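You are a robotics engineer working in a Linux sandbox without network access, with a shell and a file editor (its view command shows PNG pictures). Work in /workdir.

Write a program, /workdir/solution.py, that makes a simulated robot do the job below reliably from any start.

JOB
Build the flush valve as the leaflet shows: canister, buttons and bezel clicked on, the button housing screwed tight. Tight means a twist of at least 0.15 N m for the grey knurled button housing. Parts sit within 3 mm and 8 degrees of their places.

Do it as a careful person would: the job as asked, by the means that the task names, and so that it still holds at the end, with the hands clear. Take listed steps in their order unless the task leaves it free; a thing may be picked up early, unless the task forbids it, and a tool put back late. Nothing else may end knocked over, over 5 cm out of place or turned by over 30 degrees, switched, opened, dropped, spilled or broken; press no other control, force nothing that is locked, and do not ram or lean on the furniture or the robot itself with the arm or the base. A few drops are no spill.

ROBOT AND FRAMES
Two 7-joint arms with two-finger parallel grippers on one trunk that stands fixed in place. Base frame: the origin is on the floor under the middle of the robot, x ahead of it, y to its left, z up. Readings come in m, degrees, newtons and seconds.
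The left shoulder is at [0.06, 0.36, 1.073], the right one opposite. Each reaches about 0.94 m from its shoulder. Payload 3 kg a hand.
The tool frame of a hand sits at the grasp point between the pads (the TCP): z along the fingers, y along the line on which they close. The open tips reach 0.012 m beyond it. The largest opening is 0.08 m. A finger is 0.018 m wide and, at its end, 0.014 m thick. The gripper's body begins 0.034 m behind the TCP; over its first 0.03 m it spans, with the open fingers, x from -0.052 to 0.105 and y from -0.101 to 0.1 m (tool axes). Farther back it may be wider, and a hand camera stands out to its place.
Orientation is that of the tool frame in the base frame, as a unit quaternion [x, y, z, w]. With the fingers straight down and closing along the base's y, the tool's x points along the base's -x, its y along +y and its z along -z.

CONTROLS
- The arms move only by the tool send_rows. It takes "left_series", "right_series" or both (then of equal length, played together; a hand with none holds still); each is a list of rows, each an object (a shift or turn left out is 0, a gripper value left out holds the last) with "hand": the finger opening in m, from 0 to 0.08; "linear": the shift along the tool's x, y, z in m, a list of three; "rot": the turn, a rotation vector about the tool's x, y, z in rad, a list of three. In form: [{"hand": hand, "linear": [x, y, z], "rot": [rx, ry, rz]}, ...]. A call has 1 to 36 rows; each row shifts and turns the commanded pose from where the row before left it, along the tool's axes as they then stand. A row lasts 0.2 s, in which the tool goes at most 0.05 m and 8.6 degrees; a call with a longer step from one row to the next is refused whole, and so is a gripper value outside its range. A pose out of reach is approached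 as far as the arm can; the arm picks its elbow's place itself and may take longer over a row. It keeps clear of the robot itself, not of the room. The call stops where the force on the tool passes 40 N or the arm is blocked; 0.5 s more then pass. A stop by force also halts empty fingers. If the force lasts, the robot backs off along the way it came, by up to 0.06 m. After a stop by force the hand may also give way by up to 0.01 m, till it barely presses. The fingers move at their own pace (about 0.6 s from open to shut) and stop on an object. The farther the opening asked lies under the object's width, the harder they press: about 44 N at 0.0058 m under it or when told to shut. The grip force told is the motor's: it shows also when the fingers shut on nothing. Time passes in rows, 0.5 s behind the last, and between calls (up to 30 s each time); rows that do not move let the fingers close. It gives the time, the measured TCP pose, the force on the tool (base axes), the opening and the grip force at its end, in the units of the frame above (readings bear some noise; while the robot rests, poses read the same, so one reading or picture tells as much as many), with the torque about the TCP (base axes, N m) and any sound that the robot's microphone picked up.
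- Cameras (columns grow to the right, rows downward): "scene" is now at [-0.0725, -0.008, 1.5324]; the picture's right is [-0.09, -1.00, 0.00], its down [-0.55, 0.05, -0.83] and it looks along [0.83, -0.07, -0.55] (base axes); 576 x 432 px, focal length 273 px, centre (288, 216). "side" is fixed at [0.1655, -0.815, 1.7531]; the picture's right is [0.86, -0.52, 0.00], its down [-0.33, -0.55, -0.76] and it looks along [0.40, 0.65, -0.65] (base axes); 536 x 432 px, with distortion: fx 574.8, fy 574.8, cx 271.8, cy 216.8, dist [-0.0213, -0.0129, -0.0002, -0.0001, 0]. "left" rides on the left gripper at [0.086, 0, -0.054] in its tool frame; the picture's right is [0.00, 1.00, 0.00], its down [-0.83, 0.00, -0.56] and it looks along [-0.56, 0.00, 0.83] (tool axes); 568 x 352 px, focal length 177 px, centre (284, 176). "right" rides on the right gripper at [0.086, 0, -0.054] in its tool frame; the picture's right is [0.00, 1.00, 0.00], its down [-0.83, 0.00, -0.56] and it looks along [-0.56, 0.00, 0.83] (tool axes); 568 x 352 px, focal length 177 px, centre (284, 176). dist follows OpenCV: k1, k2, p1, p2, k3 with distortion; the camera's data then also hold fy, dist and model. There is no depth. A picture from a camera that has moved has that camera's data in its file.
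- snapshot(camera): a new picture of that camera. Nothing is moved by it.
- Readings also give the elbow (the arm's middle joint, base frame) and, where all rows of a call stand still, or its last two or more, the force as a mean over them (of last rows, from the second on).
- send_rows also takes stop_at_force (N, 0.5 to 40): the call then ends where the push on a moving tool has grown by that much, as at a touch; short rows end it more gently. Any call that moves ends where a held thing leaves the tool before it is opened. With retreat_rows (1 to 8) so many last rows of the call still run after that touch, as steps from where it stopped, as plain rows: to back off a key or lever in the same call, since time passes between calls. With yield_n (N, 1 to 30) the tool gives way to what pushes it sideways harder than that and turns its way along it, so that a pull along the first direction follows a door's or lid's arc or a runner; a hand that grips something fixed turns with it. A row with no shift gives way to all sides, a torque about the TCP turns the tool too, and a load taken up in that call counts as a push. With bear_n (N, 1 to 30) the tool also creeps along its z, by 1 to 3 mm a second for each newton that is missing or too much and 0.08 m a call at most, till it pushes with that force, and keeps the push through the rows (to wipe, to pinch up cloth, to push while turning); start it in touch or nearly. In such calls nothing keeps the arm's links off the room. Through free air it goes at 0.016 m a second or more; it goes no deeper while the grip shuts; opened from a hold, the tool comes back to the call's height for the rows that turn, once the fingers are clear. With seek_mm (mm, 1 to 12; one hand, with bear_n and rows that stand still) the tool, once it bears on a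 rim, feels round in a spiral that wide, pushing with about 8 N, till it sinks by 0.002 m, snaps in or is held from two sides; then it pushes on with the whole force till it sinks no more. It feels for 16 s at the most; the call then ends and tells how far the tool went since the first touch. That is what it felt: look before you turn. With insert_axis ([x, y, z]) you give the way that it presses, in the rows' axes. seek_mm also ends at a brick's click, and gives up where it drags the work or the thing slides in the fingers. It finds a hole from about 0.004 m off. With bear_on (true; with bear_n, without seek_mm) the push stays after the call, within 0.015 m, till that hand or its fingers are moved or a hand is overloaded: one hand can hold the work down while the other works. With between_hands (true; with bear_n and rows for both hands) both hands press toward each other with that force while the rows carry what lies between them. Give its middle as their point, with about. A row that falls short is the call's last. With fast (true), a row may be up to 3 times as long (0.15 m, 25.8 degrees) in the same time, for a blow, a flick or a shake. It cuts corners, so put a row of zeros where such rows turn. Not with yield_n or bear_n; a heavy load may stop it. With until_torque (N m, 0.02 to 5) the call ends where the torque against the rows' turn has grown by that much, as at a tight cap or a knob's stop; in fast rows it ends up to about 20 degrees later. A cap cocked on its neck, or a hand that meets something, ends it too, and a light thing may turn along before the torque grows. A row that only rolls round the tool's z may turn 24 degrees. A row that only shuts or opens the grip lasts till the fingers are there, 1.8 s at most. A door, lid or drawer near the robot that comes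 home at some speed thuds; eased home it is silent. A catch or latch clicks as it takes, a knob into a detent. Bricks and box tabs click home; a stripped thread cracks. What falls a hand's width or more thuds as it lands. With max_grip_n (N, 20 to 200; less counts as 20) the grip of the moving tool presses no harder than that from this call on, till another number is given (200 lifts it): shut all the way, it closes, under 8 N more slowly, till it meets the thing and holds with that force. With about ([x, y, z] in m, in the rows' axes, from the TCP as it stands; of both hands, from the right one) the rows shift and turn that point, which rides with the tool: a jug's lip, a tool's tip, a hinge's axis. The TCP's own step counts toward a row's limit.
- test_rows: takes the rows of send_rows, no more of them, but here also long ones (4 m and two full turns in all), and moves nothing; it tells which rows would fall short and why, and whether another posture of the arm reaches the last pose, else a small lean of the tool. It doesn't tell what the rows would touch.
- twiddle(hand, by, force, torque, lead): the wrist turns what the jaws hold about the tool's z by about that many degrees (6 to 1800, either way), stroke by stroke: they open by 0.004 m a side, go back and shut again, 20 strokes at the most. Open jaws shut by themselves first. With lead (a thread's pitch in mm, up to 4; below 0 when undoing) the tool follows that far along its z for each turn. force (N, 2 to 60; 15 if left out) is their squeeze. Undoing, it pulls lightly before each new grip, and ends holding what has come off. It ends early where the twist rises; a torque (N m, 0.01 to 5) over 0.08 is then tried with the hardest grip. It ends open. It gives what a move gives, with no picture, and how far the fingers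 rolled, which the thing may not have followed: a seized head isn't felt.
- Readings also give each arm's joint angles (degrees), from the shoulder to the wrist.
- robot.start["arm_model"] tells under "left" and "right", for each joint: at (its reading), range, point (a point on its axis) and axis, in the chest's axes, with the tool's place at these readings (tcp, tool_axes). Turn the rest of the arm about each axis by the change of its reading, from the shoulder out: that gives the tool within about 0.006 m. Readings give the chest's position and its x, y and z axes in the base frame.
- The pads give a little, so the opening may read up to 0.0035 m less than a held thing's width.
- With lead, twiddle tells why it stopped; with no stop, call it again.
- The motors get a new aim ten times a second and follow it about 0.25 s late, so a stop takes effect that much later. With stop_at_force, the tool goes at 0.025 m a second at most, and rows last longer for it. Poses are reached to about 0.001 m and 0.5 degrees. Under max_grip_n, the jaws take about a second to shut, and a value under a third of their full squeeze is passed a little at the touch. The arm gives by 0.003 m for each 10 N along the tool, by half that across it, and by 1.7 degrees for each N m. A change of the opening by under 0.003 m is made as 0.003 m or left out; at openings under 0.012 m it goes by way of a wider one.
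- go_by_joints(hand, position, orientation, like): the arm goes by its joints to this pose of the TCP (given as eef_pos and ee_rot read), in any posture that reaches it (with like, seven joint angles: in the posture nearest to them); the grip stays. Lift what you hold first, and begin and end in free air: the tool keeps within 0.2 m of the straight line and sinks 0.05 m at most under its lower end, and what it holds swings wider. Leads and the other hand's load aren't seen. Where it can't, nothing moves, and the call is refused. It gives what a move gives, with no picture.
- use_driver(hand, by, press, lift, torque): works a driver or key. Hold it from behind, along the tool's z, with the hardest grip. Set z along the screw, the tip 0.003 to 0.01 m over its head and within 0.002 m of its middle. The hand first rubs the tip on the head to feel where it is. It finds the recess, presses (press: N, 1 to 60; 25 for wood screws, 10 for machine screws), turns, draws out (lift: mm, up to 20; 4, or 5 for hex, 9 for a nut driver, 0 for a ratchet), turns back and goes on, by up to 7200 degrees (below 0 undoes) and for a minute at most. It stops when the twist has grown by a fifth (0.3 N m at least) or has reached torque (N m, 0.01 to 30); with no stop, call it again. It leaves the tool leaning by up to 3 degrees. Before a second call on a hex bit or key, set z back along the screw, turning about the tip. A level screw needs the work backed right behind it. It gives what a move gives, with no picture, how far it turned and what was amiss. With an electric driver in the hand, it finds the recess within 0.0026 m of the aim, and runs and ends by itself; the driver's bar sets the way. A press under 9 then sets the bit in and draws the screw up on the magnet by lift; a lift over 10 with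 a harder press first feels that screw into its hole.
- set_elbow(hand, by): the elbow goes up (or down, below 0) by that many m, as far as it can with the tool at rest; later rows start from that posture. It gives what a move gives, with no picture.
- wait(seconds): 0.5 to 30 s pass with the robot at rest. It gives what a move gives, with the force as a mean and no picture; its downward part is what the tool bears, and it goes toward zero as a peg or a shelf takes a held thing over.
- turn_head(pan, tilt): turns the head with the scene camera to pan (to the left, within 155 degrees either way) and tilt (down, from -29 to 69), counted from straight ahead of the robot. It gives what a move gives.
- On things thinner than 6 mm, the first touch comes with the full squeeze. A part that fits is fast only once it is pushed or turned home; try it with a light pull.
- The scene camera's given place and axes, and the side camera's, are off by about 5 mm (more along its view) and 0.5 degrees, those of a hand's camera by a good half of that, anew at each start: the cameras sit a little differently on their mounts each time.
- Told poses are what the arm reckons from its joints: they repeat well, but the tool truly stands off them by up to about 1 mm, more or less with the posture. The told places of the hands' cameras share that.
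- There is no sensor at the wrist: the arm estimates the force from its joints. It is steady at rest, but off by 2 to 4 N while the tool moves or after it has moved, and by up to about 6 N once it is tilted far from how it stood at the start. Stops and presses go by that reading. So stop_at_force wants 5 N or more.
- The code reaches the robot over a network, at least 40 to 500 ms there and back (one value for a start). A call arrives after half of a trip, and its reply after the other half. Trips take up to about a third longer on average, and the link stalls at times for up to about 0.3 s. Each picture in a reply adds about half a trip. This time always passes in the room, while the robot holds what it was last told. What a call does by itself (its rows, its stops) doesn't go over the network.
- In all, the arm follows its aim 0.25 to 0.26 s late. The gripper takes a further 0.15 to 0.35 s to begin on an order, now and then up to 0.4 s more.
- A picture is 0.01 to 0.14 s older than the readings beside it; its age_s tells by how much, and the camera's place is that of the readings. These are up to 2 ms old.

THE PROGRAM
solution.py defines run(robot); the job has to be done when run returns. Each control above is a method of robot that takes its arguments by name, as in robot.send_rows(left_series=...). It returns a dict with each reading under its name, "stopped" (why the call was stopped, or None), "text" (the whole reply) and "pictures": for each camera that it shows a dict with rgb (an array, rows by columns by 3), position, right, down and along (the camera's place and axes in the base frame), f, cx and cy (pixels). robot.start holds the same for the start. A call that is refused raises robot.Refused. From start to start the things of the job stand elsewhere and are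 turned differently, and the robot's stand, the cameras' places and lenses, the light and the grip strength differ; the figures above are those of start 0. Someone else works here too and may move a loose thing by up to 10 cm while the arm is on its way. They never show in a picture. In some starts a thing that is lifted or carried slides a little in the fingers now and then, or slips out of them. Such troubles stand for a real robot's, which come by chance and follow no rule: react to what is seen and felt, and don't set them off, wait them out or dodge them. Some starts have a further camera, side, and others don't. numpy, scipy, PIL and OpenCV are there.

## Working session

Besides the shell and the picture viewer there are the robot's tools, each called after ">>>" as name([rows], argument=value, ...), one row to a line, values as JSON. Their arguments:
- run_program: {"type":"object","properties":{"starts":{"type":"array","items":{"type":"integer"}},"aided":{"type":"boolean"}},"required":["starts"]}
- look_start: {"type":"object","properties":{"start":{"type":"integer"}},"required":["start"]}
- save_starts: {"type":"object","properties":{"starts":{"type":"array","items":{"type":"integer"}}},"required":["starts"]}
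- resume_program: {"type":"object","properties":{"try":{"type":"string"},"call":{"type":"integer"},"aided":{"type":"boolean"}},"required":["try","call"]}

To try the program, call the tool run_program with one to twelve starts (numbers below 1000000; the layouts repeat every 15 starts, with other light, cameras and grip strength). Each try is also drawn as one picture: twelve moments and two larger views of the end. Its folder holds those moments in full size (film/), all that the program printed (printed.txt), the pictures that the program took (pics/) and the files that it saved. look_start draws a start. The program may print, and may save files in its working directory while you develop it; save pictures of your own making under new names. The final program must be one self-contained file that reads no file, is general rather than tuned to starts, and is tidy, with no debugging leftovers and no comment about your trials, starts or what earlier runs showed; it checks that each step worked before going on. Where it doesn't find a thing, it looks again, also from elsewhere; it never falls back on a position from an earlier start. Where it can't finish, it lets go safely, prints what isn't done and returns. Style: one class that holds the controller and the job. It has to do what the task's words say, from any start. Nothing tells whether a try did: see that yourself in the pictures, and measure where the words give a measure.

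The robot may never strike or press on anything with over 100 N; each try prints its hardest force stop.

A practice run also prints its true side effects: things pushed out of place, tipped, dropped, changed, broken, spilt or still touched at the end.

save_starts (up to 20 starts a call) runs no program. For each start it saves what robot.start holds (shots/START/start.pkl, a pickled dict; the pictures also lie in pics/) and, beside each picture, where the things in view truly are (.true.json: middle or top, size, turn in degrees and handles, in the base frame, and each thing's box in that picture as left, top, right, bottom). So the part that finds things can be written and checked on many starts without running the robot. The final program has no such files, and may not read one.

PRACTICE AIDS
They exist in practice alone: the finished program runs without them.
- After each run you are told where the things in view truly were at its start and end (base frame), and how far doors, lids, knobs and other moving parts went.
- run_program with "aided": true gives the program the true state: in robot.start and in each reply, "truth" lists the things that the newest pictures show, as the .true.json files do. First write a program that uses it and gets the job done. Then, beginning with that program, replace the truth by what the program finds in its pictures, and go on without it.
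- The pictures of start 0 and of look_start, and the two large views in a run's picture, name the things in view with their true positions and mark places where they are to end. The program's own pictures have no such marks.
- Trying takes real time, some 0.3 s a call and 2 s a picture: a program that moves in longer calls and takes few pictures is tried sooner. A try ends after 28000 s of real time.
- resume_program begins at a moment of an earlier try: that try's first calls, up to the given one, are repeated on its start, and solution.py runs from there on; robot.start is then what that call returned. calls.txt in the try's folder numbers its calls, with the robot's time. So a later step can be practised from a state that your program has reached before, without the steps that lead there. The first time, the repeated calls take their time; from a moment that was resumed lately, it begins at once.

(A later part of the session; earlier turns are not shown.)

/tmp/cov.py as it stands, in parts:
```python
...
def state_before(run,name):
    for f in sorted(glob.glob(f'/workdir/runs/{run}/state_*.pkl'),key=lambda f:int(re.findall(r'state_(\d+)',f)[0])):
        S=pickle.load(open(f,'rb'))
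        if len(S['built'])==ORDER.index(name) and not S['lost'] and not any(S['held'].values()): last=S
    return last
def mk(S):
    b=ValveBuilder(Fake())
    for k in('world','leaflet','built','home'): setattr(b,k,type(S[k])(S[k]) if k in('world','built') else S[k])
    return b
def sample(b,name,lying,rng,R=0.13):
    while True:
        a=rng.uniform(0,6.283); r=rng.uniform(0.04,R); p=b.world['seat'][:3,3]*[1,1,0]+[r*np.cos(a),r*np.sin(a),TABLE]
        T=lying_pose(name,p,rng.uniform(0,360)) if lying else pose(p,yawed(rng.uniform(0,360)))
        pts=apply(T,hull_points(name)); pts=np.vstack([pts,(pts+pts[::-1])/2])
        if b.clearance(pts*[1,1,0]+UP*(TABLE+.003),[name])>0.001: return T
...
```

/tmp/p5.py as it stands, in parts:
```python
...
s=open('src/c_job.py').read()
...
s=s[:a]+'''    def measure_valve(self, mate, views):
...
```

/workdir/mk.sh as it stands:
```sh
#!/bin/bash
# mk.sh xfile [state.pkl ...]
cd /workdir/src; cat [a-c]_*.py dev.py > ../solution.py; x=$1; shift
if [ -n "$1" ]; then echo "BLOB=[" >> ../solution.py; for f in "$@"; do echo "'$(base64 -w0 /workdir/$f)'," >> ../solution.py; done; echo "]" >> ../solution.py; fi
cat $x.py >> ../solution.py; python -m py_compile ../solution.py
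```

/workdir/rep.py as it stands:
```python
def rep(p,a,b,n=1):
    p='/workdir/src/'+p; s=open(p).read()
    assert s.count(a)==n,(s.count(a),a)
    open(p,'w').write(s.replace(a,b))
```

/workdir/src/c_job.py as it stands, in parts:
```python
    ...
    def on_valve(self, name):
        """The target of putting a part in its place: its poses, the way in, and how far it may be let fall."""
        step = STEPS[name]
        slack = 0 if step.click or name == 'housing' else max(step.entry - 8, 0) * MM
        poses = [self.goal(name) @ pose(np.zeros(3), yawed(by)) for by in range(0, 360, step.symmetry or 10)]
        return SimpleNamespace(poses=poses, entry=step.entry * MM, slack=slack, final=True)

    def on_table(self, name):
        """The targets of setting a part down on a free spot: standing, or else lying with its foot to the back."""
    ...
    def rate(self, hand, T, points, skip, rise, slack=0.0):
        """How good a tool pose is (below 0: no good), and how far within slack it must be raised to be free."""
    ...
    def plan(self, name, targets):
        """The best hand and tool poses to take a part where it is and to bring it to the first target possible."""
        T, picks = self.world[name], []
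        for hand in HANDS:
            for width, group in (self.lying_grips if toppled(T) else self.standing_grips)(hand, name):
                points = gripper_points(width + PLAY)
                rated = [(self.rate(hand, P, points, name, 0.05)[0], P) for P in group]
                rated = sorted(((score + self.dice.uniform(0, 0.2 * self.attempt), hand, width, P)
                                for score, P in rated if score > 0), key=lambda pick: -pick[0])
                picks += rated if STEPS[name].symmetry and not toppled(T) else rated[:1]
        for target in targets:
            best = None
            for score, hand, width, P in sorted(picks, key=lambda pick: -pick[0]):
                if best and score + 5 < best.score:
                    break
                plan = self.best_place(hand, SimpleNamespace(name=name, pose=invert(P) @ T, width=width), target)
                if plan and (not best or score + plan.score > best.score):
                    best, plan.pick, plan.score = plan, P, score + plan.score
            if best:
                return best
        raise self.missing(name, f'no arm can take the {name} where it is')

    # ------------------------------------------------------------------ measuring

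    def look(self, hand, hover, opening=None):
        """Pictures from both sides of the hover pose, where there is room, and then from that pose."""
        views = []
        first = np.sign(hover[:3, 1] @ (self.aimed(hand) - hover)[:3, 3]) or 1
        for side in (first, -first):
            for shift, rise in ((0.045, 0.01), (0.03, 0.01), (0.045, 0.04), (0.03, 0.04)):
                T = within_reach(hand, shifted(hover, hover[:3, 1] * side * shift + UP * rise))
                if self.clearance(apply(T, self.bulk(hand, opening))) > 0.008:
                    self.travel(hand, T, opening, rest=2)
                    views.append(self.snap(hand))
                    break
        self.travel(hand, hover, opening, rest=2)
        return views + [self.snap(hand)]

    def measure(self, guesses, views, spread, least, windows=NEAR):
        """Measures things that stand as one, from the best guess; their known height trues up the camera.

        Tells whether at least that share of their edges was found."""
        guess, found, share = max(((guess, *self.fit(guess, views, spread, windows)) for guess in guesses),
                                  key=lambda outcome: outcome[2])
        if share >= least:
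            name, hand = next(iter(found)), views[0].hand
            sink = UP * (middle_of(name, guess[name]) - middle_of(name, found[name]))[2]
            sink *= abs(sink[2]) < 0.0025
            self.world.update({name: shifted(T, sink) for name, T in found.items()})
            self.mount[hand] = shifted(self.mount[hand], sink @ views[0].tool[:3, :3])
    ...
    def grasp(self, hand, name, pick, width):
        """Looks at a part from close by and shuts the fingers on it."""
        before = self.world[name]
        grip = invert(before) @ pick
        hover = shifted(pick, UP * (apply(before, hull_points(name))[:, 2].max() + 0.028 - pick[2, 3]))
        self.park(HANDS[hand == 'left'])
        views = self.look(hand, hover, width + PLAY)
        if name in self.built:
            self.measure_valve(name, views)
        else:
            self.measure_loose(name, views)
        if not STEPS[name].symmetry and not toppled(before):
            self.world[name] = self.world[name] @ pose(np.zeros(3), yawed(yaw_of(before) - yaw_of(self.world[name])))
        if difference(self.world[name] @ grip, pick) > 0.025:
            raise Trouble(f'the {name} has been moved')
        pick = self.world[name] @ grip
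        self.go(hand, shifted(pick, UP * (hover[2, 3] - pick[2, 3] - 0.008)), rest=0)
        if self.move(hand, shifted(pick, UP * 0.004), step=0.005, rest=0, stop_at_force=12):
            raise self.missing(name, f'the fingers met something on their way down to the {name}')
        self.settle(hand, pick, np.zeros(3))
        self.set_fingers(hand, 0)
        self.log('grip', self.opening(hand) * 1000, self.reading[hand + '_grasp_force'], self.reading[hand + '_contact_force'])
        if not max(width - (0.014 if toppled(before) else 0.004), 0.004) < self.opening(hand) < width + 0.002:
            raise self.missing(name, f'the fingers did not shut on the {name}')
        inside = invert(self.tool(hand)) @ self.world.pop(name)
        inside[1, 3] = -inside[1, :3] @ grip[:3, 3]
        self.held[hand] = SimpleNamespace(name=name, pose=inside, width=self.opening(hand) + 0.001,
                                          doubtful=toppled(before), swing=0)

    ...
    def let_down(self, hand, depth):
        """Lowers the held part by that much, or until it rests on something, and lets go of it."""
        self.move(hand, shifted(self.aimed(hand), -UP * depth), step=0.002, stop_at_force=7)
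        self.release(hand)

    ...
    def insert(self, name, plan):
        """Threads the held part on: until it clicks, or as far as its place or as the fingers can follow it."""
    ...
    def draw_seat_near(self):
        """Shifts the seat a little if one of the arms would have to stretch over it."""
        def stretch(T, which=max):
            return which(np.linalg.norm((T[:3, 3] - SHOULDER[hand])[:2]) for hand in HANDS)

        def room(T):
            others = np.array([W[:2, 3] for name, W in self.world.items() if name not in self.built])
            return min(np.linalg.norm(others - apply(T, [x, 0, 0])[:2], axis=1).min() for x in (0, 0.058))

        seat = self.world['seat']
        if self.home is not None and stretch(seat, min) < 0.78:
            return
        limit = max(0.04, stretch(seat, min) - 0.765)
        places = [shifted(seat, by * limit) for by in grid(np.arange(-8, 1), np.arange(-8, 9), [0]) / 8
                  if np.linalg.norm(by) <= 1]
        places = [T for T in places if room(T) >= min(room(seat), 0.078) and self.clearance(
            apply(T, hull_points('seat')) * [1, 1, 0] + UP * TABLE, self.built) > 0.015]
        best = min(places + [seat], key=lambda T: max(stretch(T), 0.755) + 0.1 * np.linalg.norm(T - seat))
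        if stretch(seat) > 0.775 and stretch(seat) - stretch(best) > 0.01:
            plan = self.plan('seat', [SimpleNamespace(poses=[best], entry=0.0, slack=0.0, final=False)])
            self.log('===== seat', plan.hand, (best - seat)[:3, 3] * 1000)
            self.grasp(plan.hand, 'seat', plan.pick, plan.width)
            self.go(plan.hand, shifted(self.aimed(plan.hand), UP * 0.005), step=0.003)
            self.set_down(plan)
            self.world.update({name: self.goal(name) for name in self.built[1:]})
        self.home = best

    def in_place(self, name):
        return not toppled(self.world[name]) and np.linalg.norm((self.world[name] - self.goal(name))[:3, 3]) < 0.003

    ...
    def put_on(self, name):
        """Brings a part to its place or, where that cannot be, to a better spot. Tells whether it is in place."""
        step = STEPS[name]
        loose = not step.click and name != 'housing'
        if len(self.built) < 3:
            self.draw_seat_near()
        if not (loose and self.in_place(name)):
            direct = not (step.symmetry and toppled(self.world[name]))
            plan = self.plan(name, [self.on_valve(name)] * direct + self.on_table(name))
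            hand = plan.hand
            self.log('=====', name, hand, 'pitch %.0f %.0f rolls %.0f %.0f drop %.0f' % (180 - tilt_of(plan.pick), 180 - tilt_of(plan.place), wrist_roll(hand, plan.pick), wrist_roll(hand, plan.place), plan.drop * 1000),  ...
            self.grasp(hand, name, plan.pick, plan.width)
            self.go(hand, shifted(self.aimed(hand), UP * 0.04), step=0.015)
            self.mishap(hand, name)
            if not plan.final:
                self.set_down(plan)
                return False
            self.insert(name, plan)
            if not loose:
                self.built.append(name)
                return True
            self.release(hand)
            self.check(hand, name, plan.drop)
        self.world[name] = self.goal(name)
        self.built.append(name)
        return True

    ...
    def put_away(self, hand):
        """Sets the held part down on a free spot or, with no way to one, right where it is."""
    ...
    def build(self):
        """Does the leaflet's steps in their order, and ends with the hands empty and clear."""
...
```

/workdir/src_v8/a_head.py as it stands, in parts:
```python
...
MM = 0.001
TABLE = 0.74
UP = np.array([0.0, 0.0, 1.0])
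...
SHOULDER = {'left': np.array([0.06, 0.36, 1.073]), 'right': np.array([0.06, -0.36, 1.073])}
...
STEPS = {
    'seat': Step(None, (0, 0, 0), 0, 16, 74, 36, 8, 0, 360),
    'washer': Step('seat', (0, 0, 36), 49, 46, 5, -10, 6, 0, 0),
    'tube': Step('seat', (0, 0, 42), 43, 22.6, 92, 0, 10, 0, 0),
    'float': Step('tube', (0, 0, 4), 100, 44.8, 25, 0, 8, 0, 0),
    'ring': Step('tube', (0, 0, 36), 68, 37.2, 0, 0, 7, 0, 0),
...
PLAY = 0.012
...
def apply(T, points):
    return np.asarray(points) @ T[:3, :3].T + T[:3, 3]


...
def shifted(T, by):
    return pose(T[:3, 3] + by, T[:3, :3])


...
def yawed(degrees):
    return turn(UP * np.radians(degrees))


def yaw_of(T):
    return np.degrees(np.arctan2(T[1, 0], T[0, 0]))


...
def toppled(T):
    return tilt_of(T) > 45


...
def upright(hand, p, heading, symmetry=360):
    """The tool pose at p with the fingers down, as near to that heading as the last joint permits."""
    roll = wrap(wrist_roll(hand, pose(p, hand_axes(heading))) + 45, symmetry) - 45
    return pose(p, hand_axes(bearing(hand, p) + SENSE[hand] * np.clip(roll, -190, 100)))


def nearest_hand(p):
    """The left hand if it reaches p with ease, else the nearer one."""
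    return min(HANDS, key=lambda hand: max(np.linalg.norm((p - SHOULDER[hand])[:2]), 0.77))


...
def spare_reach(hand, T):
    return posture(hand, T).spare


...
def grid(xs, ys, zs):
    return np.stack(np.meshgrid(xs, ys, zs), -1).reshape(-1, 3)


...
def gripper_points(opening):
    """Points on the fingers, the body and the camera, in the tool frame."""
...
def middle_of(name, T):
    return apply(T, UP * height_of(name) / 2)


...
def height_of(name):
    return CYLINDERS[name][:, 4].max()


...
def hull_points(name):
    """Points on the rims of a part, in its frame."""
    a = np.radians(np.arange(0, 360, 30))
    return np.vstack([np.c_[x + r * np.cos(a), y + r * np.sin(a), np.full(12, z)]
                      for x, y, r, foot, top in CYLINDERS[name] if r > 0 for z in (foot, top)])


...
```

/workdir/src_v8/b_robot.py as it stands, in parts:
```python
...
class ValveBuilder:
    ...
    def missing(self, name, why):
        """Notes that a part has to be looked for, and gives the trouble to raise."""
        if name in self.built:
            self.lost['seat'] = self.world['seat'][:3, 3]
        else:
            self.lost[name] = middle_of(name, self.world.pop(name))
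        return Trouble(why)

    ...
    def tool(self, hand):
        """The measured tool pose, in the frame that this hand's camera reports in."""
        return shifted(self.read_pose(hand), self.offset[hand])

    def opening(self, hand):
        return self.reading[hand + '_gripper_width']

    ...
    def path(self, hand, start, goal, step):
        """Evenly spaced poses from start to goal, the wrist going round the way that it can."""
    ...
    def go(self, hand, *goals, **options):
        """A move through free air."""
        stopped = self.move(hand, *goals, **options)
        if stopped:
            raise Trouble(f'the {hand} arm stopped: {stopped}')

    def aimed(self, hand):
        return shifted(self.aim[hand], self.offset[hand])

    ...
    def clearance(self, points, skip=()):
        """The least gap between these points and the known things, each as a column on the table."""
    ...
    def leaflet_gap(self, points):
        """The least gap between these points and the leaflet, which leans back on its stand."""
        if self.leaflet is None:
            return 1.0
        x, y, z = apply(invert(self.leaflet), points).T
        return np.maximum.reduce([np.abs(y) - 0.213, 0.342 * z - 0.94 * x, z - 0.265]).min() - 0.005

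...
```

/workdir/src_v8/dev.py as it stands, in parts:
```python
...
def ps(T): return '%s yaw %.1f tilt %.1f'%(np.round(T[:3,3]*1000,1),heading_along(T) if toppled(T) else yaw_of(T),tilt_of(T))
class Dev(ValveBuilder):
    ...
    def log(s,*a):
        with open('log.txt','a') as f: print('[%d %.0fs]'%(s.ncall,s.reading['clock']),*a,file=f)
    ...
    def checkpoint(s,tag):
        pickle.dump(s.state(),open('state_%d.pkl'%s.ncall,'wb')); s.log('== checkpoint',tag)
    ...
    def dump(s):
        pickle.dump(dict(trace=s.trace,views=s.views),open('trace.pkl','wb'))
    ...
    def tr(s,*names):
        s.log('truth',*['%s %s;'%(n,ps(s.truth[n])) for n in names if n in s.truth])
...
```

```bash
cd /workdir && rm -rf src_v8 && cp -r src src_v8 && python - <<'EOF'
from rep import rep
rep('c_job.py','''        if not max(width - (0.014 if toppled(before) else 0.004), 0.004) < self.opening(hand) < width + 0.002:
''','''        by_tips = toppled(before) or height_of(name) < 0.008
        if not max(width - (0.014 if by_tips else 0.004), 0.004) < self.opening(hand) < width + 0.002:
''')
rep('c_job.py','''        """The best hand and tool poses to take a part where it is and to bring it to the first target possible."""''',
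'''        """The best hand and tool poses to take a part and to bring it to the first target possible, or None."""''')
rep('c_job.py','''                return best
        raise self.missing(name, f'no arm can take the {name} where it is')
''','''                return best
        return None

    def route(self, name):
        """The plan that brings a part to its place or, where that cannot be, to a better spot."""
        direct = not (STEPS[name].symmetry and toppled(self.world[name]))
        return self.plan(name, [self.on_valve(name)] * direct + self.on_table(name))

    def way_aside(self, name, hand, top, pick):
        """A shift of the valve, carried by its top, that lets the hands get at a part; or None."""
        def cost(by):
            p = world['seat'][:3, 3] + by
            stretch = max(np.linalg.norm((p - shoulder)[:2]) for shoulder in SHOULDER.values())
            return max(stretch, 0.76) + 0.3 * np.linalg.norm(by) - min(np.linalg.norm(p - place), 0.17)

        world, place = self.world, middle_of(name, self.world[name])
        foot = apply(world['seat'], hull_points('seat')) * [1, 1, 0] + UP * TABLE
        margin = min(self.clearance(foot, self.built), 0.01) - 0.001
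        shifts = [yawed(heading)[:, 0] * far for heading in range(0, 360, 20) for far in (0.06, 0.1, 0.14)]
        shifts = [by for by in shifts if (foot + by)[:, 0].min() > 0.56
                  and self.clearance(np.vstack(np.linspace(foot, foot + by, 15)), self.built) > margin]
        for by in sorted(shifts, key=cost)[:12]:
            self.world = {**world, **{part: shifted(world[part], by) for part in self.built}}
            helps = all(self.rate(hand, T, gripper_points(STEPS[top].width * MM + PLAY), top, 0.02)[0] > 0
                        for T in [shifted(pick, by)]) and self.route(name)
            self.world = world
            if helps:
                return by
        return None
''')
rep('c_job.py','''        if stretch(seat) > 0.775 and stretch(seat) - stretch(best) > 0.01:
            plan = self.plan('seat', [SimpleNamespace(poses=[best], entry=0.0, slack=0.0, final=False)])
''','''        if stretch(seat) > 0.775 and stretch(seat) - stretch(best) > 0.01:
            plan = self.plan('seat', [SimpleNamespace(poses=[best], entry=0.0, slack=0.0, final=False)])
            if not plan:
                raise self.missing('seat', 'no arm can take the seat where it is')
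''')
rep('c_job.py','''    def in_place(self, name):
''','''    def make_room(self, name):
        """Carries the valve aside, just over the table, where it keeps the hands from a part."""
        top = [part for part in ('seat', 'tube', 'canister', 'housing') if part in self.built][-1]
        p = apply(self.world[top], UP * (height_of(top) - 0.0025))
        hand = nearest_hand(p)
        pick = upright(hand, p, yaw_of(self.world['seat']), 180)
        by = self.way_aside(name, hand, top, pick)
        if by is None:
            raise self.missing(name, f'no arm can take the {name} where it is')
        self.log('===== aside', hand, top, by * 1000)
        self.grasp(hand, top, pick, STEPS[top].width * MM)
        start = self.tool(hand)
        try:
            self.go(hand, shifted(start, UP * 0.004), shifted(start, by + UP * 0.004), step=0.005)
        finally:
            gone = (self.tool(hand) - start)[:3, 3] * [1, 1, 0]
            self.world.update({part: shifted(self.world[part], gone) for part in self.built if part != top})
        self.let_down(hand, 0.007)

    def in_place(self, name):
''')
rep('c_job.py','''            direct = not (step.symmetry and toppled(self.world[name]))
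            plan = self.plan(name, [self.on_valve(name)] * direct + self.on_table(name))
            hand = plan.hand
''','''            plan = self.route(name)
            if not plan:
                self.make_room(name)
                return False
            hand = plan.hand
''')
rep('c_job.py','''            helps = all(self.rate(hand, T, gripper_points(STEPS[top].width * MM + PLAY), top, 0.02)[0] > 0
                        for T in [shifted(pick, by)]) and self.route(name)
''','''            there = shifted(pick, by)
            helps = (spare_reach(hand, there) > 0.01 and self.leaflet_gap(apply(there, gripper_points(0.06))) > 0.01
                     and self.route(name))
''')
EOF
cat > /tmp/cov3.py <<'EOF'
import sys; sys.path.insert(0,'/tmp')
from cov import *
N=int(sys.argv[1]); rng=np.random.default_rng(1); runs=sorted(os.path.basename(d) for d in glob.glob('/workdir/runs/053_*'))
cases=[('large button',1),('large button',0),('green rod',1),('bezel',0),('housing',0),('brace',0),('pipe',1),('ring',0)]
for name,lying in cases[int(sys.argv[2])::2]:
    for k in range(N):
        S=state_before(runs[k%len(runs)],name); b=mk(S); T=b.world[name]=sample(b,name,lying,rng)
        if not b.route(name):
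            t=time.time()
            top = [part for part in ('seat', 'tube', 'canister', 'housing') if part in b.built][-1]
            p = apply(b.world[top], UP * (height_of(top) - 0.0025)); hand = nearest_hand(p)
            pick = upright(hand, p, yaw_of(b.world['seat']), 180)
            by=b.way_aside(name,hand,top,pick)
            print(name,lying,np.round(S['world']['seat'][:2,3]*1000),np.round((middle_of(name,T)-S['world']['seat'][:3,3])[:2]*1000),None if by is None else np.round(by[:2]*1000),'%.0fs'%(time.time()-t),flush=True)
EOF
(timeout 570 python /tmp/cov3.py 16 0 > /tmp/c0.txt 2>&1 &  timeout 570 python /tmp/cov3.py 16 1 > /tmp/c1.txt 2>&1; wait); cat /tmp/c0.txt /tmp/c1.txt
```

```text
large button 1 [711.  19.] [ 65. -22.] [-94.  34.] 4s
large button 1 [731.  17.] [18. 61.] [-50. -87.] 5s
large button 1 [753.  -8.] [102. -25.] [-56.  21.] 3s
large button 1 [721.   5.] [ 16. -94.] [-50.  87.] 6s
large button 1 [728.   4.] [85. 22.] [-94.  34.] 3s
large button 1 [721.   2.] [90. 37.] [-56. -21.] 5s
large button 1 [717.  22.] [-53. -35.] [-70. 121.] 7s
large button 1 [711.  19.] [ 13. -56.] [-50.  87.] 6s
large button 1 [725.   2.] [ -22. -113.] [-30.  52.] 6s
green rod 1 [711.  19.] [ 62. -48.] [-77.  64.] 4s
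green rod 1 [708.  22.] [99. 15.] [-60.   0.] 2s
green rod 1 [747.  22.] [38. 63.] [-77. -64.] 2s
green rod 1 [753.  -8.] [64.  2.] [-94.  34.] 2s
green rod 1 [727.   4.] [-15. -98.] [-77.  64.] 4s
green rod 1 [721.   1.] [ 65. -72.] [-50.  87.] 4s
green rod 1 [713. -18.] [62. -2.] [-100.    0.] 2s
green rod 1 [747.   7.] [57. 28.] [-94. -34.] 3s
housing 0 [749.   2.] [108. -19.] [-60.   0.] 1s
housing 0 [725.   1.] [ 74. -17.] [-77.  64.] 1s
housing 0 [747.  22.] [ 41. -63.] [-77.  64.] 1s
pipe 1 [748.   1.] [113.  58.] [-56.  21.] 5s
pipe 1 [707.  18.] [107. -32.] [-56.  21.] 5s
pipe 1 [727.   0.] [105. -25.] [-56.  21.] 4s
pipe 1 [716.  20.] [ 55. -55.] [-77.  64.] 5s
pipe 1 [713. -17.] [ 86. -43.] [-50.  87.] 5s
pipe 1 [711.  20.] [ 93. -32.] [-56.  21.] 6s
pipe 1 [724.   1.] [ 27. -49.] [-107.   90.] 8s
large button 0 [711.  19.] [ 65. -22.] [-94.  34.] 1s
large button 0 [753.  -8.] [102. -25.] [-56.  21.] 1s
large button 0 [721.   5.] [ 16. -94.] [-50.  87.] 2s
large button 0 [728.   4.] [85. 22.] [-94.  34.] 1s
large button 0 [721.   2.] [90. 37.] [-94.  34.] 1s
bezel 0 [747.   7.] [99. 15.] [-56. -21.] 1s
bezel 0 [721.   2.] [108. -19.] [-56.  21.] 1s
bezel 0 [747.   7.] [ 74. -17.] [-77.  64.] 1s
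brace 0 [725.   1.] [113.  58.] [-56.  21.] 0s
brace 0 [711.  20.] [105. -25.] [-56.  21.] 1s
brace 0 [724.   2.] [ 55. -55.] [-77.  64.] 0s
ring 0 [748.   1.] [ 86. -43.] [-77.  64.] 1s
ring 0 [727.   0.] [ 79. -17.] [-77.  64.] 3s
ring 0 [721.   0.] [70. 26.] [-100.    0.] 3s
ring 0 [717.  20.] [ 93. -32.] [-56.  21.] 2s
ring 0 [724.   1.] [ 74. -45.] [-50.  87.] 3s
```

```bash
cd /workdir && cat > src/x12.py <<'EOF'
class Dev2(Dev):
    crowd=(); away=()
    def way_aside(s,name,hand,top,pick):
        if getattr(s,'forced',None) is not None: by,s.forced=s.forced,None; return by
        return super().way_aside(name,hand,top,pick)
    def put_on(s,name):
        if name in s.away and (len(s.built)>1 or s.home is not None or not s.draw_seat_near()):
            s.away.remove(name); plan=s.plan(name,s.on_table(name))
            s.log('===== away',name)
            s.grasp(plan.hand,name,plan.pick,plan.width); s.go(plan.hand,shifted(s.aimed(plan.hand),UP*0.04),step=0.015); s.put_away(plan.hand); s.tr(name)
        if name in s.crowd:
            s.crowd.remove(name); W=s.world; seat=W['seat']; place=middle_of(name,W[name])
            foot=apply(seat,hull_points('seat'))*[1,1,0]+UP*TABLE
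            opts=[by for by in grid(np.arange(-.2,.2,.01),np.arange(-.25,.25,.01),[0]) if (foot+by)[:,0].min()>.56 and min(np.linalg.norm((seat[:3,3]+by-q)[:2]) for q in SHOULDER.values())<.75 and np.linalg.norm((seat[:3,3]+by-place)[:2])<.11]
            opts=[by for by in opts if s.clearance(np.vstack(np.linspace(foot,foot+by,15)),s.built)>.008]
            for by in sorted(opts,key=lambda by:np.linalg.norm((seat[:3,3]+by-place)[:2])+.2*by[0])[:10:2]:
                s.world={**W,**{p:shifted(W[p],by) for p in s.built}}; ok=s.route(name); s.world=W
                if not ok: break
            else: by=yawed(s.dice.uniform(100,260))[:,0]*.03 if seat[0,3]>.7 else np.array([.02,0,0]); s.log('note no crowding place')
            if s.clearance(foot+by,s.built)>.008:
                s.forced=by; s.make_room(name); s.tr('seat'); s.log('note believed',ps(s.world['seat'])); s.checkpoint('crowded')
        return super().put_on(name)
def run(robot):
    b=Dev2(robot)
    try:
        rng=np.random.default_rng(int(robot.start['pictures']['scene']['rgb'].sum()))
        b.crowd=[str(rng.choice(x)) for x in (['float','ring'],['brace','housing'],['small button','large button'])]
        b.away=['washer',str(rng.choice(['green rod','blue rod','pipe']))]; b.log('topple',b.crowd,b.away)
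        b.build()
        print('done',b.reading['clock'],b.clicks,b.undone)
    except Exception:
        b.log(traceback.format_exc()); print(traceback.format_exc()[-100:])
    b.dump()
EOF
./mk.sh x12
```

```text
(no output)
```

>>> run_program(starts=[222,223,224,225], aided=true)

```text
start 222: the program ran to its end; ended at 2054 s after 866 calls; force stops 0; side effects: none; picture: runs/057_start222/film.png
truly, at the start (base frame, m): valve seat middle [0.702, 0.007, 0.782], turned -123.0 degrees; red seal washer middle [0.813, -0.242, 0.761], turned -71.0 degrees; black piston tube middle [0.835, 0.076, 0.792], turned -89.0 degrees; yellow float middle [0.722, 0.171, 0.756], turned -104.0 degrees; steel weight ring middle [0.623, 0.134, 0.745], turned -68.0 degrees; white overflow pipe middle [0.857, -0.374, 0.81], turned -71.0 degrees; orange pipe brace middle [0.797, 0.3, 0.745], turned -97.0 degrees; blue push rod middle [0.83, -0.294, 0.763], turned -71.0 degrees; green push rod middle [0.843, -0.332, 0.763], turned -71.0 degrees; blue valve canister middle [0.931, 0.239, 0.796], turned -93.0 degrees; grey knurled button housing middle [0.586, 0.283, 0.76], turned -105.0 degrees; large flush button middle [0.837, -0.116, 0.749], turned -105.0 degrees; small flush button middle [0.657, -0.216, 0.749], turned -99.0 degrees; chrome button bezel middle [0.588, -0.24, 0.756], turned -127.0 degrees
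truly, at the end (base frame, m): valve seat middle [0.697, 0.034, 0.782], turned -87.0 degrees; red seal washer middle [0.696, 0.049, 0.779], turned -112.0 degrees; black piston tube middle [0.695, 0.049, 0.834], turned -95.0 degrees; yellow float middle [0.696, 0.049, 0.802], turned -109.0 degrees; steel weight ring middle [0.696, 0.049, 0.823], turned -63.0 degrees; white overflow pipe middle [0.665, -0.007, 0.802], turned -14.0 degrees; orange pipe brace middle [0.797, 0.3, 0.745], turned -97.0 degrees; blue push rod middle [0.83, -0.294, 0.763], turned -72.0 degrees; green push rod middle [0.843, -0.332, 0.763], turned -72.0 degrees; blue valve canister middle [0.696, 0.049, 0.832], turned -110.0 degrees; grey knurled button housing middle [0.586, 0.283, 0.76], turned -105.0 degrees; large flush button middle [0.837, -0.116, 0.749], turned -105.0 degrees; small flush button middle [0.657, -0.216, 0.749], turned -99.0 degrees; chrome button bezel middle [0.588, -0.24, 0.756], turned -127.0 degrees; valve parts board middle [0.835, -0.308, 0.755], turned -72.0 degrees
washer: the washer does not go on
washer: the washer does not go on
pipe: the pipe has not ended in its place
pipe: the pipe has not ended in its place
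pipe: the pipe has not ended in its place
pipe: no arm can take the pipe where it is
pipe: no arm can take the pipe where it is
pipe: no arm can take the pipe where it is
pipe: no arm can take the pipe where it is
pipe: no arm can take the pipe where it is
giving up on the pipe
Not done: pipe, brace, housing, green rod, blue rod, small button, large button, bezel.
done 2054.1 1 0

start 223: the program ran to its end; ended at 1738 s after 801 calls; force stops 0; side effects: none; picture: runs/057_start223/film.png
truly, at the start (base frame, m): valve seat middle [0.722, 0.007, 0.782], turned -61.0 degrees; red seal washer middle [0.783, -0.207, 0.761], turned -62.0 degrees; black piston tube middle [0.807, 0.218, 0.792], turned -91.0 degrees; yellow float middle [0.74, 0.163, 0.756], turned -81.0 degrees; steel weight ring middle [0.594, 0.104, 0.745], turned -124.0 degrees; white overflow pipe middle [0.848, -0.331, 0.81], turned -62.0 degrees; orange pipe brace middle [0.71, 0.298, 0.745], turned -94.0 degrees; blue push rod middle [0.808, -0.256, 0.763], turned -62.0 degrees; green push rod middle [0.827, -0.292, 0.763], turned -62.0 degrees; blue valve canister middle [0.815, 0.297, 0.796], turned -106.0 degrees; grey knurled button housing middle [0.64, 0.238, 0.76], turned -94.0 degrees; large flush button middle [0.692, -0.134, 0.749], turned -72.0 degrees; small flush button middle [0.781, -0.131, 0.749], turned -83.0 degrees; chrome button bezel middle [0.635, -0.267, 0.756], turned -117.0 degrees; valve parts board middle [0.815, -0.269, 0.755], turned -62.0 degrees
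truly, at the end (base frame, m): valve seat middle [0.693, 0.014, 0.782], turned -60.0 degrees; white overflow pipe middle [0.716, -0.023, 0.824], turned -120.0 degrees; orange pipe brace middle [0.701, 0.001, 0.866], turned 120.0 degrees; blue push rod middle [0.687, 0.036, 0.91], turned -38.0 degrees; green push rod middle [0.686, 0.013, 0.91], turned -36.0 degrees; blue valve canister middle [0.686, 0.026, 0.832], turned 59.0 degrees; grey knurled button housing middle [0.686, 0.026, 0.891], turned -92.0 degrees; large flush button middle [0.687, 0.036, 0.926], turned -102.0 degrees; small flush button middle [0.686, 0.013, 0.926], turned -69.0 degrees; chrome button bezel middle [0.686, 0.026, 0.912], turned -91.0 degrees; valve parts board middle [0.815, -0.27, 0.755], turned -62.0 degrees
float: the float is not where it was
canister: the canister slipped out of the fingers
canister: the left arm stopped: it fell short
canister: the left arm stopped: it fell short
canister: the canister is not where it was
canister: the left arm stopped: it fell short
The flush valve is built.
done 1737.4 4 0

start 224: the program ran to its end; ended at 1962 s after 1048 calls; force stops 0; side effects: none; picture: runs/057_start224/film.png
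truly, at the start (base frame, m): valve seat middle [0.74, -0.047, 0.782], turned -101.0 degrees; red seal washer middle [0.799, -0.198, 0.761], turned -75.0 degrees; black piston tube middle [0.887, 0.116, 0.792], turned -83.0 degrees; yellow float middle [0.787, 0.071, 0.756], turned -73.0 degrees; steel weight ring middle [0.676, 0.08, 0.745], turned -92.0 degrees; white overflow pipe middle [0.835, -0.333, 0.81], turned -75.0 degrees; orange pipe brace middle [0.743, 0.352, 0.745], turned -93.0 degrees; blue push rod middle [0.813, -0.251, 0.763], turned -75.0 degrees; green push rod middle [0.823, -0.29, 0.763], turned -75.0 degrees; blue valve canister middle [0.856, 0.264, 0.796], turned -72.0 degrees; grey knurled button housing middle [0.587, 0.25, 0.76], turned -106.0 degrees; large flush button middle [0.593, -0.117, 0.749], turned -105.0 degrees; small flush button middle [0.714, -0.264, 0.749], turned -58.0 degrees; chrome button bezel middle [0.639, -0.26, 0.756], turned -114.0 degrees; valve parts board middle [0.817, -0.266, 0.755], turned -75.0 degrees
truly, at the end (base frame, m): valve seat middle [0.684, -0.082, 0.782], turned -75.0 degrees; white overflow pipe middle [0.696, -0.124, 0.824], turned 15.0 degrees; orange pipe brace middle [0.688, -0.096, 0.866], turned 106.0 degrees; blue push rod middle [0.68, -0.06, 0.91], turned -66.0 degrees; green push rod middle [0.683, -0.081, 0.91], turned -54.0 degrees; blue valve canister middle [0.681, -0.068, 0.832], turned -101.0 degrees; grey knurled button housing middle [0.681, -0.068, 0.891], turned -81.0 degrees; large flush button middle [0.68, -0.06, 0.925], turned -47.0 degrees; small flush button middle [0.683, -0.081, 0.925], turned 41.0 degrees; chrome button bezel middle [0.681, -0.068,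 0.912], turned -81.0 degrees; valve parts board middle [0.817, -0.266, 0.755], turned -75.0 degrees
washer: the washer does not go on
washer: the washer does not go on
housing: the fingers did not shut on the canister
The flush valve is built.
done 1962.0 4 0

start 225: the program ran to its end; ended at 1470 s after 774 calls; force stops 0; side effects: none; picture: runs/057_start225/film.png
truly, at the start (base frame, m): valve seat middle [0.748, 0.018, 0.782], turned -122.0 degrees; red seal washer middle [0.796, -0.209, 0.761], turned -96.0 degrees; black piston tube middle [0.863, 0.108, 0.792], turned -74.0 degrees; yellow float middle [0.704, 0.176, 0.756], turned -95.0 degrees; steel weight ring middle [0.631, 0.098, 0.745], turned -100.0 degrees; white overflow pipe middle [0.781, -0.349, 0.81], turned -96.0 degrees; orange pipe brace middle [0.713, 0.311, 0.745], turned -80.0 degrees; blue push rod middle [0.79, -0.264, 0.763], turned -96.0 degrees; green push rod middle [0.786, -0.304, 0.763], turned -96.0 degrees; blue valve canister middle [0.808, 0.308, 0.796], turned -116.0 degrees; grey knurled button housing middle [0.593, 0.28, 0.76], turned -95.0 degrees; large flush button middle [0.647, -0.113, 0.749], turned -114.0 degrees; small flush button middle [0.713, -0.237, 0.749], turned -81.0 degrees; chrome button bezel middle [0.575, -0.167, 0.756], turned -99.0 degrees; valve parts board middle [0.789, -0.279, 0.755], turned -96.0 degrees
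truly, at the end (base frame, m): valve seat middle [0.753, -0.118, 0.782], turned -91.0 degrees; red seal washer middle [0.754, -0.104, 0.779], turned -60.0 degrees; black piston tube middle [0.754, -0.103, 0.834], turned -81.0 degrees; yellow float middle [0.754, -0.104, 0.802], turned -81.0 degrees; steel weight ring middle [0.754, -0.103, 0.823], turned -98.0 degrees; white overflow pipe middle [0.753, -0.161, 0.824], turned -1.0 degrees; orange pipe brace middle [0.753, -0.133, 0.866], turned -91.0 degrees; blue push rod middle [0.755, -0.095, 0.91], turned -58.0 degrees; green push rod middle [0.754, -0.118, 0.91], turned -121.0 degrees; blue valve canister middle [0.754, -0.104, 0.832], turned -137.0 degrees; grey knurled button housing middle [0.754, -0.104, 0.891], turned -92.0 degrees; large flush button middle [0.755, -0.095, 0.925], turned -67.0 degrees; small flush button middle [0.754, -0.118, 0.925], turned -84.0 degrees; chrome button bezel middle [0.754, -0.104, 0.912], turned -92.0 degrees; valve parts board middle [0.789, -0.279, 0.755], turned -96.0 degrees
washer: the washer does not go on
The flush valve is built.
done 1469.5 4 0
```

```bash
cd /workdir; for s in 222 224 225; do echo "#### $s"; grep -n "checkpoint washer" runs/057_start$s/log.txt | head -1; done; sed -n '/checkpoint survey/,/checkpoint washer/p' runs/057_start225/log.txt | grep -v settle | cut -c1-190 | head -90
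```

```text
#### 222
441:[450 898s] == checkpoint washer
#### 224
502:[509 935s] == checkpoint washer
#### 225
257:[295 568s] == checkpoint washer
[44 92s] == checkpoint survey
[44 92s] ===== seat left [-30. -25.   0.]
[50 130s]     fit ['seat']  3 d [-0.22 -0.95  0.57] r [-0.    0.    0.28] share 0.85
[50 130s]     fit ['seat']  3 d [-0.22 -0.95  0.57] r [-0.    0.    0.28] share 0.85
[54 136s] grip 15.299999999999999 38.0 [2.3, 0.4, 1.8]
[57 140s]   >> stopped in row 6 (left hand): the force on the tool changed by as much 
[59 144s] ===== away washer
[66 157s]     fit ['washer']  3 d [ 0.07  0.33 -0.26] r [ 0.  0. -0.] share 0.71
[70 163s] grip 45.400000000000006 38.0 [2.6, 1.6, 1.8]
[74 173s] note moved washer [ 0.  0. -7.] yaw 0
[75 175s] truth washer [600.  -1. 740.] yaw -126.0 tilt 0.0;
[75 175s] ===== washer left pitch 0 0 rolls 10 33 drop 3 
[82 188s]     fit ['washer']  3 d [-0.88 -0.83 -0.23] r [ 0.  0. -0.] share 0.74
[87 195s] grip 38.5 38.1 [0.6, -1.0, 0.8]
[94 204s]     fit ['seat']  3 d [ 0.26  0.31 -0.02] r [-0.    0.   -0.34] share 0.86
[94 204s]     fit ['seat']  3 d [ 0.26  0.31 -0.02] r [-0.    0.   -0.34] share 0.86
[94 204s]     fit ['washer'] H 2 d [-0.36 -0.03 -0.18] r [-0.03  0.39  0.  ] share 0.49
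[94 204s] held 0.49 [-0.36 -0.03 -0.18] swing 0.4
[98 212s]   >> stopped in row 10 (left hand): the force on the tool changed by as muc 
[98 212s] entry True [-0.07 -0.21 46.4 ] 0.27 [2.4, -1.6, 2.3] 38.5
[101 218s]   >> stopped in row 9 (left hand): the force on the tool changed by as much 
[101 218s] entry True [ 0.66  0.06 46.1 ] 0.18 [2.8, -0.4, 1.9] 38.5
[104 224s]   >> stopped in row 7 (left hand): the force on the tool changed by as much 
[104 224s] entry True [-0.14 -0.25 46.3 ] 0.32 [2.4, -0.1, 1.5] 38.5
[106 227s]   >> stopped in row 9 (left hand): the force on the tool changed by as much 
[106 227s] entry True [-0.64 -0.34 46.2 ] 0.18 [2.5, -0.2, 1.8] 38.5
[111 237s]   >> stopped in row 7 (left hand): the force on the tool changed by as much 
[111 237s] entry True [ 0.63 -0.25 46.6 ] 0.30 [2.3, 0.9, 1.7] 38.5
[114 242s]   >> stopped in row 8 (left hand): the force on the tool changed by as much 
[114 242s] entry True [ 0.58  0.57 46.39] 0.31 [3.1, -2.1, 1.8] 38.4
[119 251s]   >> stopped in row 7 (left hand): the force on the tool changed by as much 
[119 251s] entry True [-0.52  0.52 46.69] 0.49 [3.4, -1.6, 2.6] 38.5
[123 259s]   >> stopped in row 7 (left hand): the force on the tool changed by as much 
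[123 259s] entry True [-0.53  0.36 46.89] 0.29 [2.0, -0.5, 1.3] 38.4
[127 266s]   >> stopped in row 6 (left hand): the force on the tool changed by as much 
[127 266s] entry True [ 0.17 -0.81 47.29] 0.37 [2.3, 0.1, 1.1] 38.4
[132 276s]   >> stopped in row 7 (left hand): the force on the tool changed by as much 
[132 276s] entry True [ 1.47 -0.81 47.39] 0.37 [1.7, -0.8, 1.6] 38.4
[134 279s]   >> stopped in row 8 (left hand): the force on the tool changed by as much 
[134 279s] entry True [ 1.01  0.25 46.7 ] 0.44 [2.8, -0.9, 2.5] 38.4
[141 286s]     fit ['seat']  3 d [-0.03  0.05 -0.08] r [-0.    0.    0.95] share 0.83
[141 286s]     fit ['seat']  3 d [-0.03  0.05 -0.08] r [-0.    0.    0.95] share 0.83
[141 286s]     fit ['washer'] H 2 d [-0.13 -0.09 -0.03] r [-0.04 -0.01  0.  ] share 0.55
[141 286s] held 0.55 [-0.13 -0.09 -0.03] swing 0.0
[144 294s]   >> stopped in row 9 (left hand): the force on the tool changed by as much 
[144 294s] entry True [ 0.69 -0.4  46.17] 0.25 [2.4, -1.2, 2.5] 38.4
[148 301s]   >> stopped in row 7 (left hand): the force on the tool changed by as much 
[148 301s] entry True [ 0.79 -0.29 46.27] 0.25 [1.7, -0.3, 2.3] 38.4
[153 311s]   >> stopped in row 8 (left hand): the force on the tool changed by as much 
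[153 311s] entry True [-0.02 -0.15 46.07] 0.18 [1.3, -0.6, 3.0] 38.4
[158 320s]   >> stopped in row 7 (left hand): the force on the tool changed by as much 
[158 320s] entry True [-0.32 -0.15 46.07] 0.18 [1.0, -0.3, 1.4] 38.4
[161 326s]   >> stopped in row 8 (left hand): the force on the tool changed by as much 
[161 326s] entry True [ 0.35 -0.02 46.27] 0.04 [1.8, 1.2, 1.3] 38.199999999999996
[165 334s]   >> stopped in row 8 (left hand): the force on the tool changed by as much 
[165 334s] entry True [ 0.75  0.76 46.67] 0.31 [2.1, -1.0, 2.1] 38.199999999999996
[168 340s]   >> stopped in row 9 (left hand): the force on the tool changed by as much 
[168 340s] entry True [-0.07  0.11 46.18] 0.34 [2.9, 1.2, 1.7] 38.199999999999996
[171 345s]   >> stopped in row 8 (left hand): the force on the tool changed by as much 
[171 345s] entry True [-1.15  0.14 46.87] 0.20 [2.7, 0.3, 2.1] 38.199999999999996
[174 350s]   >> stopped in row 6 (left hand): the force on the tool changed by as much 
[174 350s] entry True [ 0.45 -1.6  48.27] 0.38 [1.9, -0.6, 1.6] 38.4
[178 358s]   >> stopped in row 7 (left hand): the force on the tool changed by as much 
[178 358s] entry True [ 1.25 -0.54 47.67] 0.31 [2.6, -0.1, 2.4] 38.199999999999996
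[182 365s]   >> stopped in row 9 (left hand): the force on the tool changed by as much 
[182 365s] entry True [ 0.95  0.82 46.17] 0.26 [2.1, 0.0, 2.9] 38.199999999999996
[189 373s]     fit ['seat']  3 d [0.14 1.35 0.27] r [-0.    0.    1.81] share 0.85
[189 373s]     fit ['seat']  3 d [0.14 1.35 0.27] r [-0.    0.    1.81] share 0.85
[189 373s]     fit ['washer'] H 2 d [-0.02 -0.16  0.26] r [-0.04 -0.03  0.  ] share 0.56
[189 373s] held 0.56 [-0.02 -0.16  0.26] swing 0.0
[194 385s]   >> stopped in row 11 (left hand): the force on the tool changed by as muc 
[194 385s] entry True [ 0.34 -0.24 46.4 ] 0.02 [2.1, -0.2, 1.1] 38.199999999999996
[196 388s]   >> stopped in row 7 (left hand): the force on the tool changed by as much 
[196 388s] entry True [ 0.94 -0.24 46.2 ] 0.02 [2.9, -0.8, 1.0] 38.199999999999996
[200 395s]   >> stopped in row 7 (left hand): the force on the tool changed by as much 
[200 395s] entry True [ 0.1  -0.16 46.4 ] 0.27 [2.6, -0.3, 2.0] 38.199999999999996
[205 405s]   >> stopped in row 7 (left hand): the force on the tool changed by as much 
[205 405s] entry True [ 0.07 -0.36 46.9 ] 0.17 [2.2, -0.6, 0.7] 38.199999999999996
[209 412s]   >> stopped in row 8 (left hand): the force on the tool changed by as much 
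[209 412s] entry True [ 0.77 -0.06 46.8 ] 0.17 [3.0, -1.5, 2.0] 38.199999999999996
[213 420s]   >> stopped in row 9 (left hand): the force on the tool changed by as much 
[213 420s] entry True [ 0.6   0.44 46.3 ] 0.27 [3.3, -2.1, 2.8] 38.199999999999996
[217 428s]   >> stopped in row 9 (left hand): the force on the tool changed by as much 
[217 428s] entry True [-0.66  0.83 46.7 ] 0.11 [3.0, -1.1, 1.6] 38.199999999999996
[220 433s]   >> stopped in row 8 (left hand): the force on the tool changed by as much 
[220 433s] entry True [-0.56  0.27 47.4 ] 0.46 [3.4, -1.0, 2.8] 38.199999999999996
[225 443s]   >> stopped in row 7 (left hand): the force on the tool changed by as much 
[225 443s] entry True [ 0.14 -0.74 47.7 ] 0.02 [2.2, 0.4, 2.6] 38.199999999999996
[229 450s]   >> stopped in row 7 (left hand): the force on the tool changed by as much 
[229 450s] entry True [ 0.94 -0.34 47.6 ] 0.02 [1.3, 0.5, 1.2] 38.199999999999996
```

```bash
cd /workdir && sed -n '/checkpoint canister/,$p' runs/057_start222/log.txt | grep -v "settle\|    fit" | cut -c1-220 | head -70
```

```text
[564 1120s] == checkpoint canister
[564 1120s] ===== pipe right pitch 10 10 rolls 0 -30 drop 0 
[565 1124s] note posture left [-69.1, -10.3, 61.5, 136.6, 12.3, 49.1, -8.8]
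[578 1146s] grip 28.6 33.3 [1.3, -4.3, 2.0]
[585 1161s] held 0.78 [-0.04 -0.18 -0.01] swing 0.5
[590 1172s]   >> stopped in row 6 (right hand): the force on the tool changed by as muc 
[590 1172s] entry True [-0.05  1.35 29.48] 0.19 [0.8, -3.0, 2.3] 28.6
[595 1182s]   >> stopped in row 6 (right hand): the force on the tool changed by as muc 
[595 1182s] entry True [ 1.24  1.27 29.58] 0.18 [-0.3, -2.6, 2.0] 28.6
[600 1192s] entry False [-0.9   1.02 22.28] 0.44 [-0.3, -1.5, 0.6] 28.6
[601 1195s] down  [-0.21  1.44 -1.22] 0.28 [-1.4, -1.8, 4.6] 28.5
[602 1196s] note moved pipe [ -6. -12. -21.] yaw 1
[604 1198s] truth pipe [660. -12. 740.] yaw -11.0 tilt 0.0;
[610 1205s] truth pipe [660. -12. 740.] yaw -11.0 tilt 0.0;
[610 1205s] note the pipe has not ended in its place
[610 1205s] == checkpoint trouble
[620 1233s]    leads 199 0.40 [511.8  79.1 752.3] yaw 89.6 tilt 89.8; 0.39 [522.6 203.9 755.3] yaw -90.6 tilt 90.2; 0.31 [519.3 106.3 753.3] yaw 85.3 tilt 82.1;
[629 1268s] note posture left [-61.1, -8.5, 53.5, 136.6, 9.4, 48.9, -7.1]
[630 1271s]    leads 199 0.47 [676.4  -6.  769.6] yaw -144.0 tilt 19.2; 0.47 [668.6  38.1 768.3] yaw -87.0 tilt 97.2; 0.42 [722.4 -78.8 772.3] yaw 122.1 tilt 96.7;
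[651 1328s]    leads 199 0.49 [923.6  54.9 742.1] yaw -49.5 tilt 2.6; 0.44 [919.2  70.9 748.7] yaw 3.7 tilt 0.0; 0.44 [895.1  98.7 754.3] yaw -85.3 tilt 86.0;
[660 1363s]    leads 199 0.47 [ 926.2 -110.6  790.6] yaw 82.2 tilt 105.1; 0.44 [904.4 -64.1 763.5] yaw 93.0 tilt 92.9; 0.40 [907.7 -83.3 760.3] yaw 94.5 tilt 90.2;
[669 1399s]    leads 199 0.39 [907.7 -88.1 755.3] yaw 96.0 tilt 87.9; 0.36 [942.8 -81.7 740. ] yaw 79.3 tilt 0.0; 0.36 [902.1 -33.9 757.3] yaw 93.6 tilt 91.8;
[690 1456s]    leads 191 0.75 [659.3 -12.  742. ] yaw 43.0 tilt 0.0; 0.41 [ 912.9 -160.7  757.3] yaw 94.8 tilt 90.0; 0.41 [ 918.7 -240.2  757.9] yaw 94.6 tilt 90.1;
[699 1493s] note posture right [-64.1, -9.1, 56.5, 136.9, 10.1, 48.3, -7.6]
[700 1496s]    leads 199 0.42 [ 511.5 -213.1  752.4] yaw 89.6 tilt 89.8; 0.42 [513.8 -88.2 754.7] yaw -91.1 tilt 91.1; 0.30 [669.2   0.2 740. ] yaw -9.3 tilt 0.0;
[709 1531s]    leads 142 0.67 [658.6 -12.9 740.2] yaw 77.4 tilt 0.0; 0.36 [665.8   3.1 740. ] yaw -91.9 tilt 0.0; 0.35 [651.5   8.8 748.2] yaw 18.2 tilt 37.4;
[709 1531s] truth pipe [660. -12. 740.] yaw -11.0 tilt 0.0;
[709 1531s] note found pipe [658.6 -12.9 740.2] yaw 77.4 tilt 0.0
[709 1531s] ===== pipe right pitch 5 5 rolls -20 -34 drop 0 
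[722 1561s] grip 29.3 34.5 [0.6, -3.3, 2.7]
[729 1572s] held 0.82 [ 0.31 -0.04  0.32] swing 0.3
[731 1578s] entry False [-0.19  0.29 21.21] 0.19 [0.1, -2.4, 3.0] 29.3
[732 1580s] down  [-0.21  0.17 -3.79] 0.34 [-0.8, -2.4, 2.8] 29.3
[733 1582s] note moved pipe [-43. -85.  -4.] yaw -30
[735 1584s] truth pipe [624. -85. 755.] yaw -27.0 tilt 90.0;
[741 1590s] truth pipe [624. -85. 755.] yaw -27.0 tilt 90.0;
[741 1590s] note the pipe has not ended in its place
[741 1590s] == checkpoint trouble
[751 1620s] note posture left [-60.9, -8.5, 53.4, 136.5, 9.2, 49.2, -6.7]
[752 1623s]    leads 0 0.84 [ 596.1 -140.9  754.9] yaw 63.5 tilt 90.0; 0.84 [651.9 -29.1 754.8] yaw -116.5 tilt 90.0; 0.41 [519.6 204.8 754.4] yaw -90.2 tilt 90.2;
[752 1623s] truth pipe [624. -85. 755.] yaw -27.0 tilt 90.0;
[752 1623s] note found pipe [ 596.1 -140.9  754.9] yaw 63.5 tilt 90.0
[752 1623s] ===== pipe right pitch 25 65 rolls -38 -79 drop 12 
[762 1645s] grip 28.6 34.3 [2.1, -4.8, 4.3]
[767 1654s] held 0.74 [0.52 0.11 1.38] swing 0.9
[769 1662s] entry False [-0.26  0.29 20.85] 0.37 [2.5, -3.3, 1.7] 28.299999999999997
[770 1663s] down  [ 0.52 -0.33 12.34] 0.22 [1.3, -1.5, 2.9] 28.299999999999997
[771 1665s] note moved pipe [ -1.  -7. -36.] yaw -9
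[773 1667s] truth pipe [665.  -7. 802.] yaw -14.0 tilt 180.0;
[779 1674s] truth pipe [665.  -7. 802.] yaw -14.0 tilt 180.0;
[779 1674s] note the pipe has not ended in its place
[779 1674s] == checkpoint trouble
[788 1701s]    leads 199 0.37 [666.9   2.  741.2] yaw -57.2 tilt 0.0; 0.37 [514.5 -94.9 754.1] yaw -91.0 tilt 90.7; 0.32 [515.2 -66.5 756.7] yaw 88.0 tilt 88.6;
[809 1758s] note posture right [-57.0, -7.3, 49.3, 136.6, 7.9, 48.7, -5.9]
[810 1761s]    leads 199 0.49 [904.3 -49.3 744.3] yaw -11.1 tilt 26.9; 0.42 [664.5 -15.2 748. ] yaw 0.1 tilt 0.0; 0.39 [ 922.  -277.1  757. ] yaw 94.9 tilt 89.6;
[819 1798s]    leads 199 0.40 [936.4 -82.3 740. ] yaw -6.3 tilt 0.0; 0.38 [923.4  25.8 741.2] yaw 111.8 tilt 0.0; 0.35 [ 917.1 -181.2  748.7] yaw -5.3 tilt 0.0;
[828 1831s]    leads 199 0.50 [895.8  73.6 757.1] yaw -69.2 tilt 86.3; 0.39 [915.1 -51.  760.6] yaw 97.4 tilt 93.3; 0.38 [903.9  -6.8 755.7] yaw 96.3 tilt 86.3;
[828 1831s] truth pipe [665.  -7. 802.] yaw -14.0 tilt 180.0;
[828 1831s] note found pipe [895.8  73.6 757.1] yaw -69.2 tilt 86.3
[828 1831s] note no arm can take the pipe where it is
[828 1831s] == checkpoint trouble
[837 1886s]    leads 199 0.46 [ 923.5 -136.9  754.8] yaw 88.0 tilt 83.6; 0.43 [946.8 -51.9 741.2] yaw -12.2 tilt 0.0; 0.42 [921.   35.2 741.1] yaw -9.1 tilt 0.0;
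[837 1886s] truth pipe [665.  -7. 802.] yaw -14.0 tilt 180.0;
[837 1886s] note found pipe [ 923.5 -136.9  754.8] yaw 88.0 tilt 83.6
[837 1886s] note no arm can take the pipe where it is
[837 1886s] == checkpoint trouble
[846 1940s] note posture right [-62.8, -8.6, 55.2, 136.6, 9.5, 48.5, -7.0]
[847 1943s]    leads 199 0.58 [847.9 130.7 775.5] yaw -36.8 tilt 92.1; 0.37 [905.1 -53.7 755.4] yaw 93.9 tilt 91.1; 0.35 [896.3  67.5 753.6] yaw -85.7 tilt 89.3;
[847 1943s] truth pipe [665.  -7. 802.] yaw -14.0 tilt 180.0;
[847 1943s] note found pipe [847.9 130.7 775.5] yaw -36.8 tilt 92.1
```

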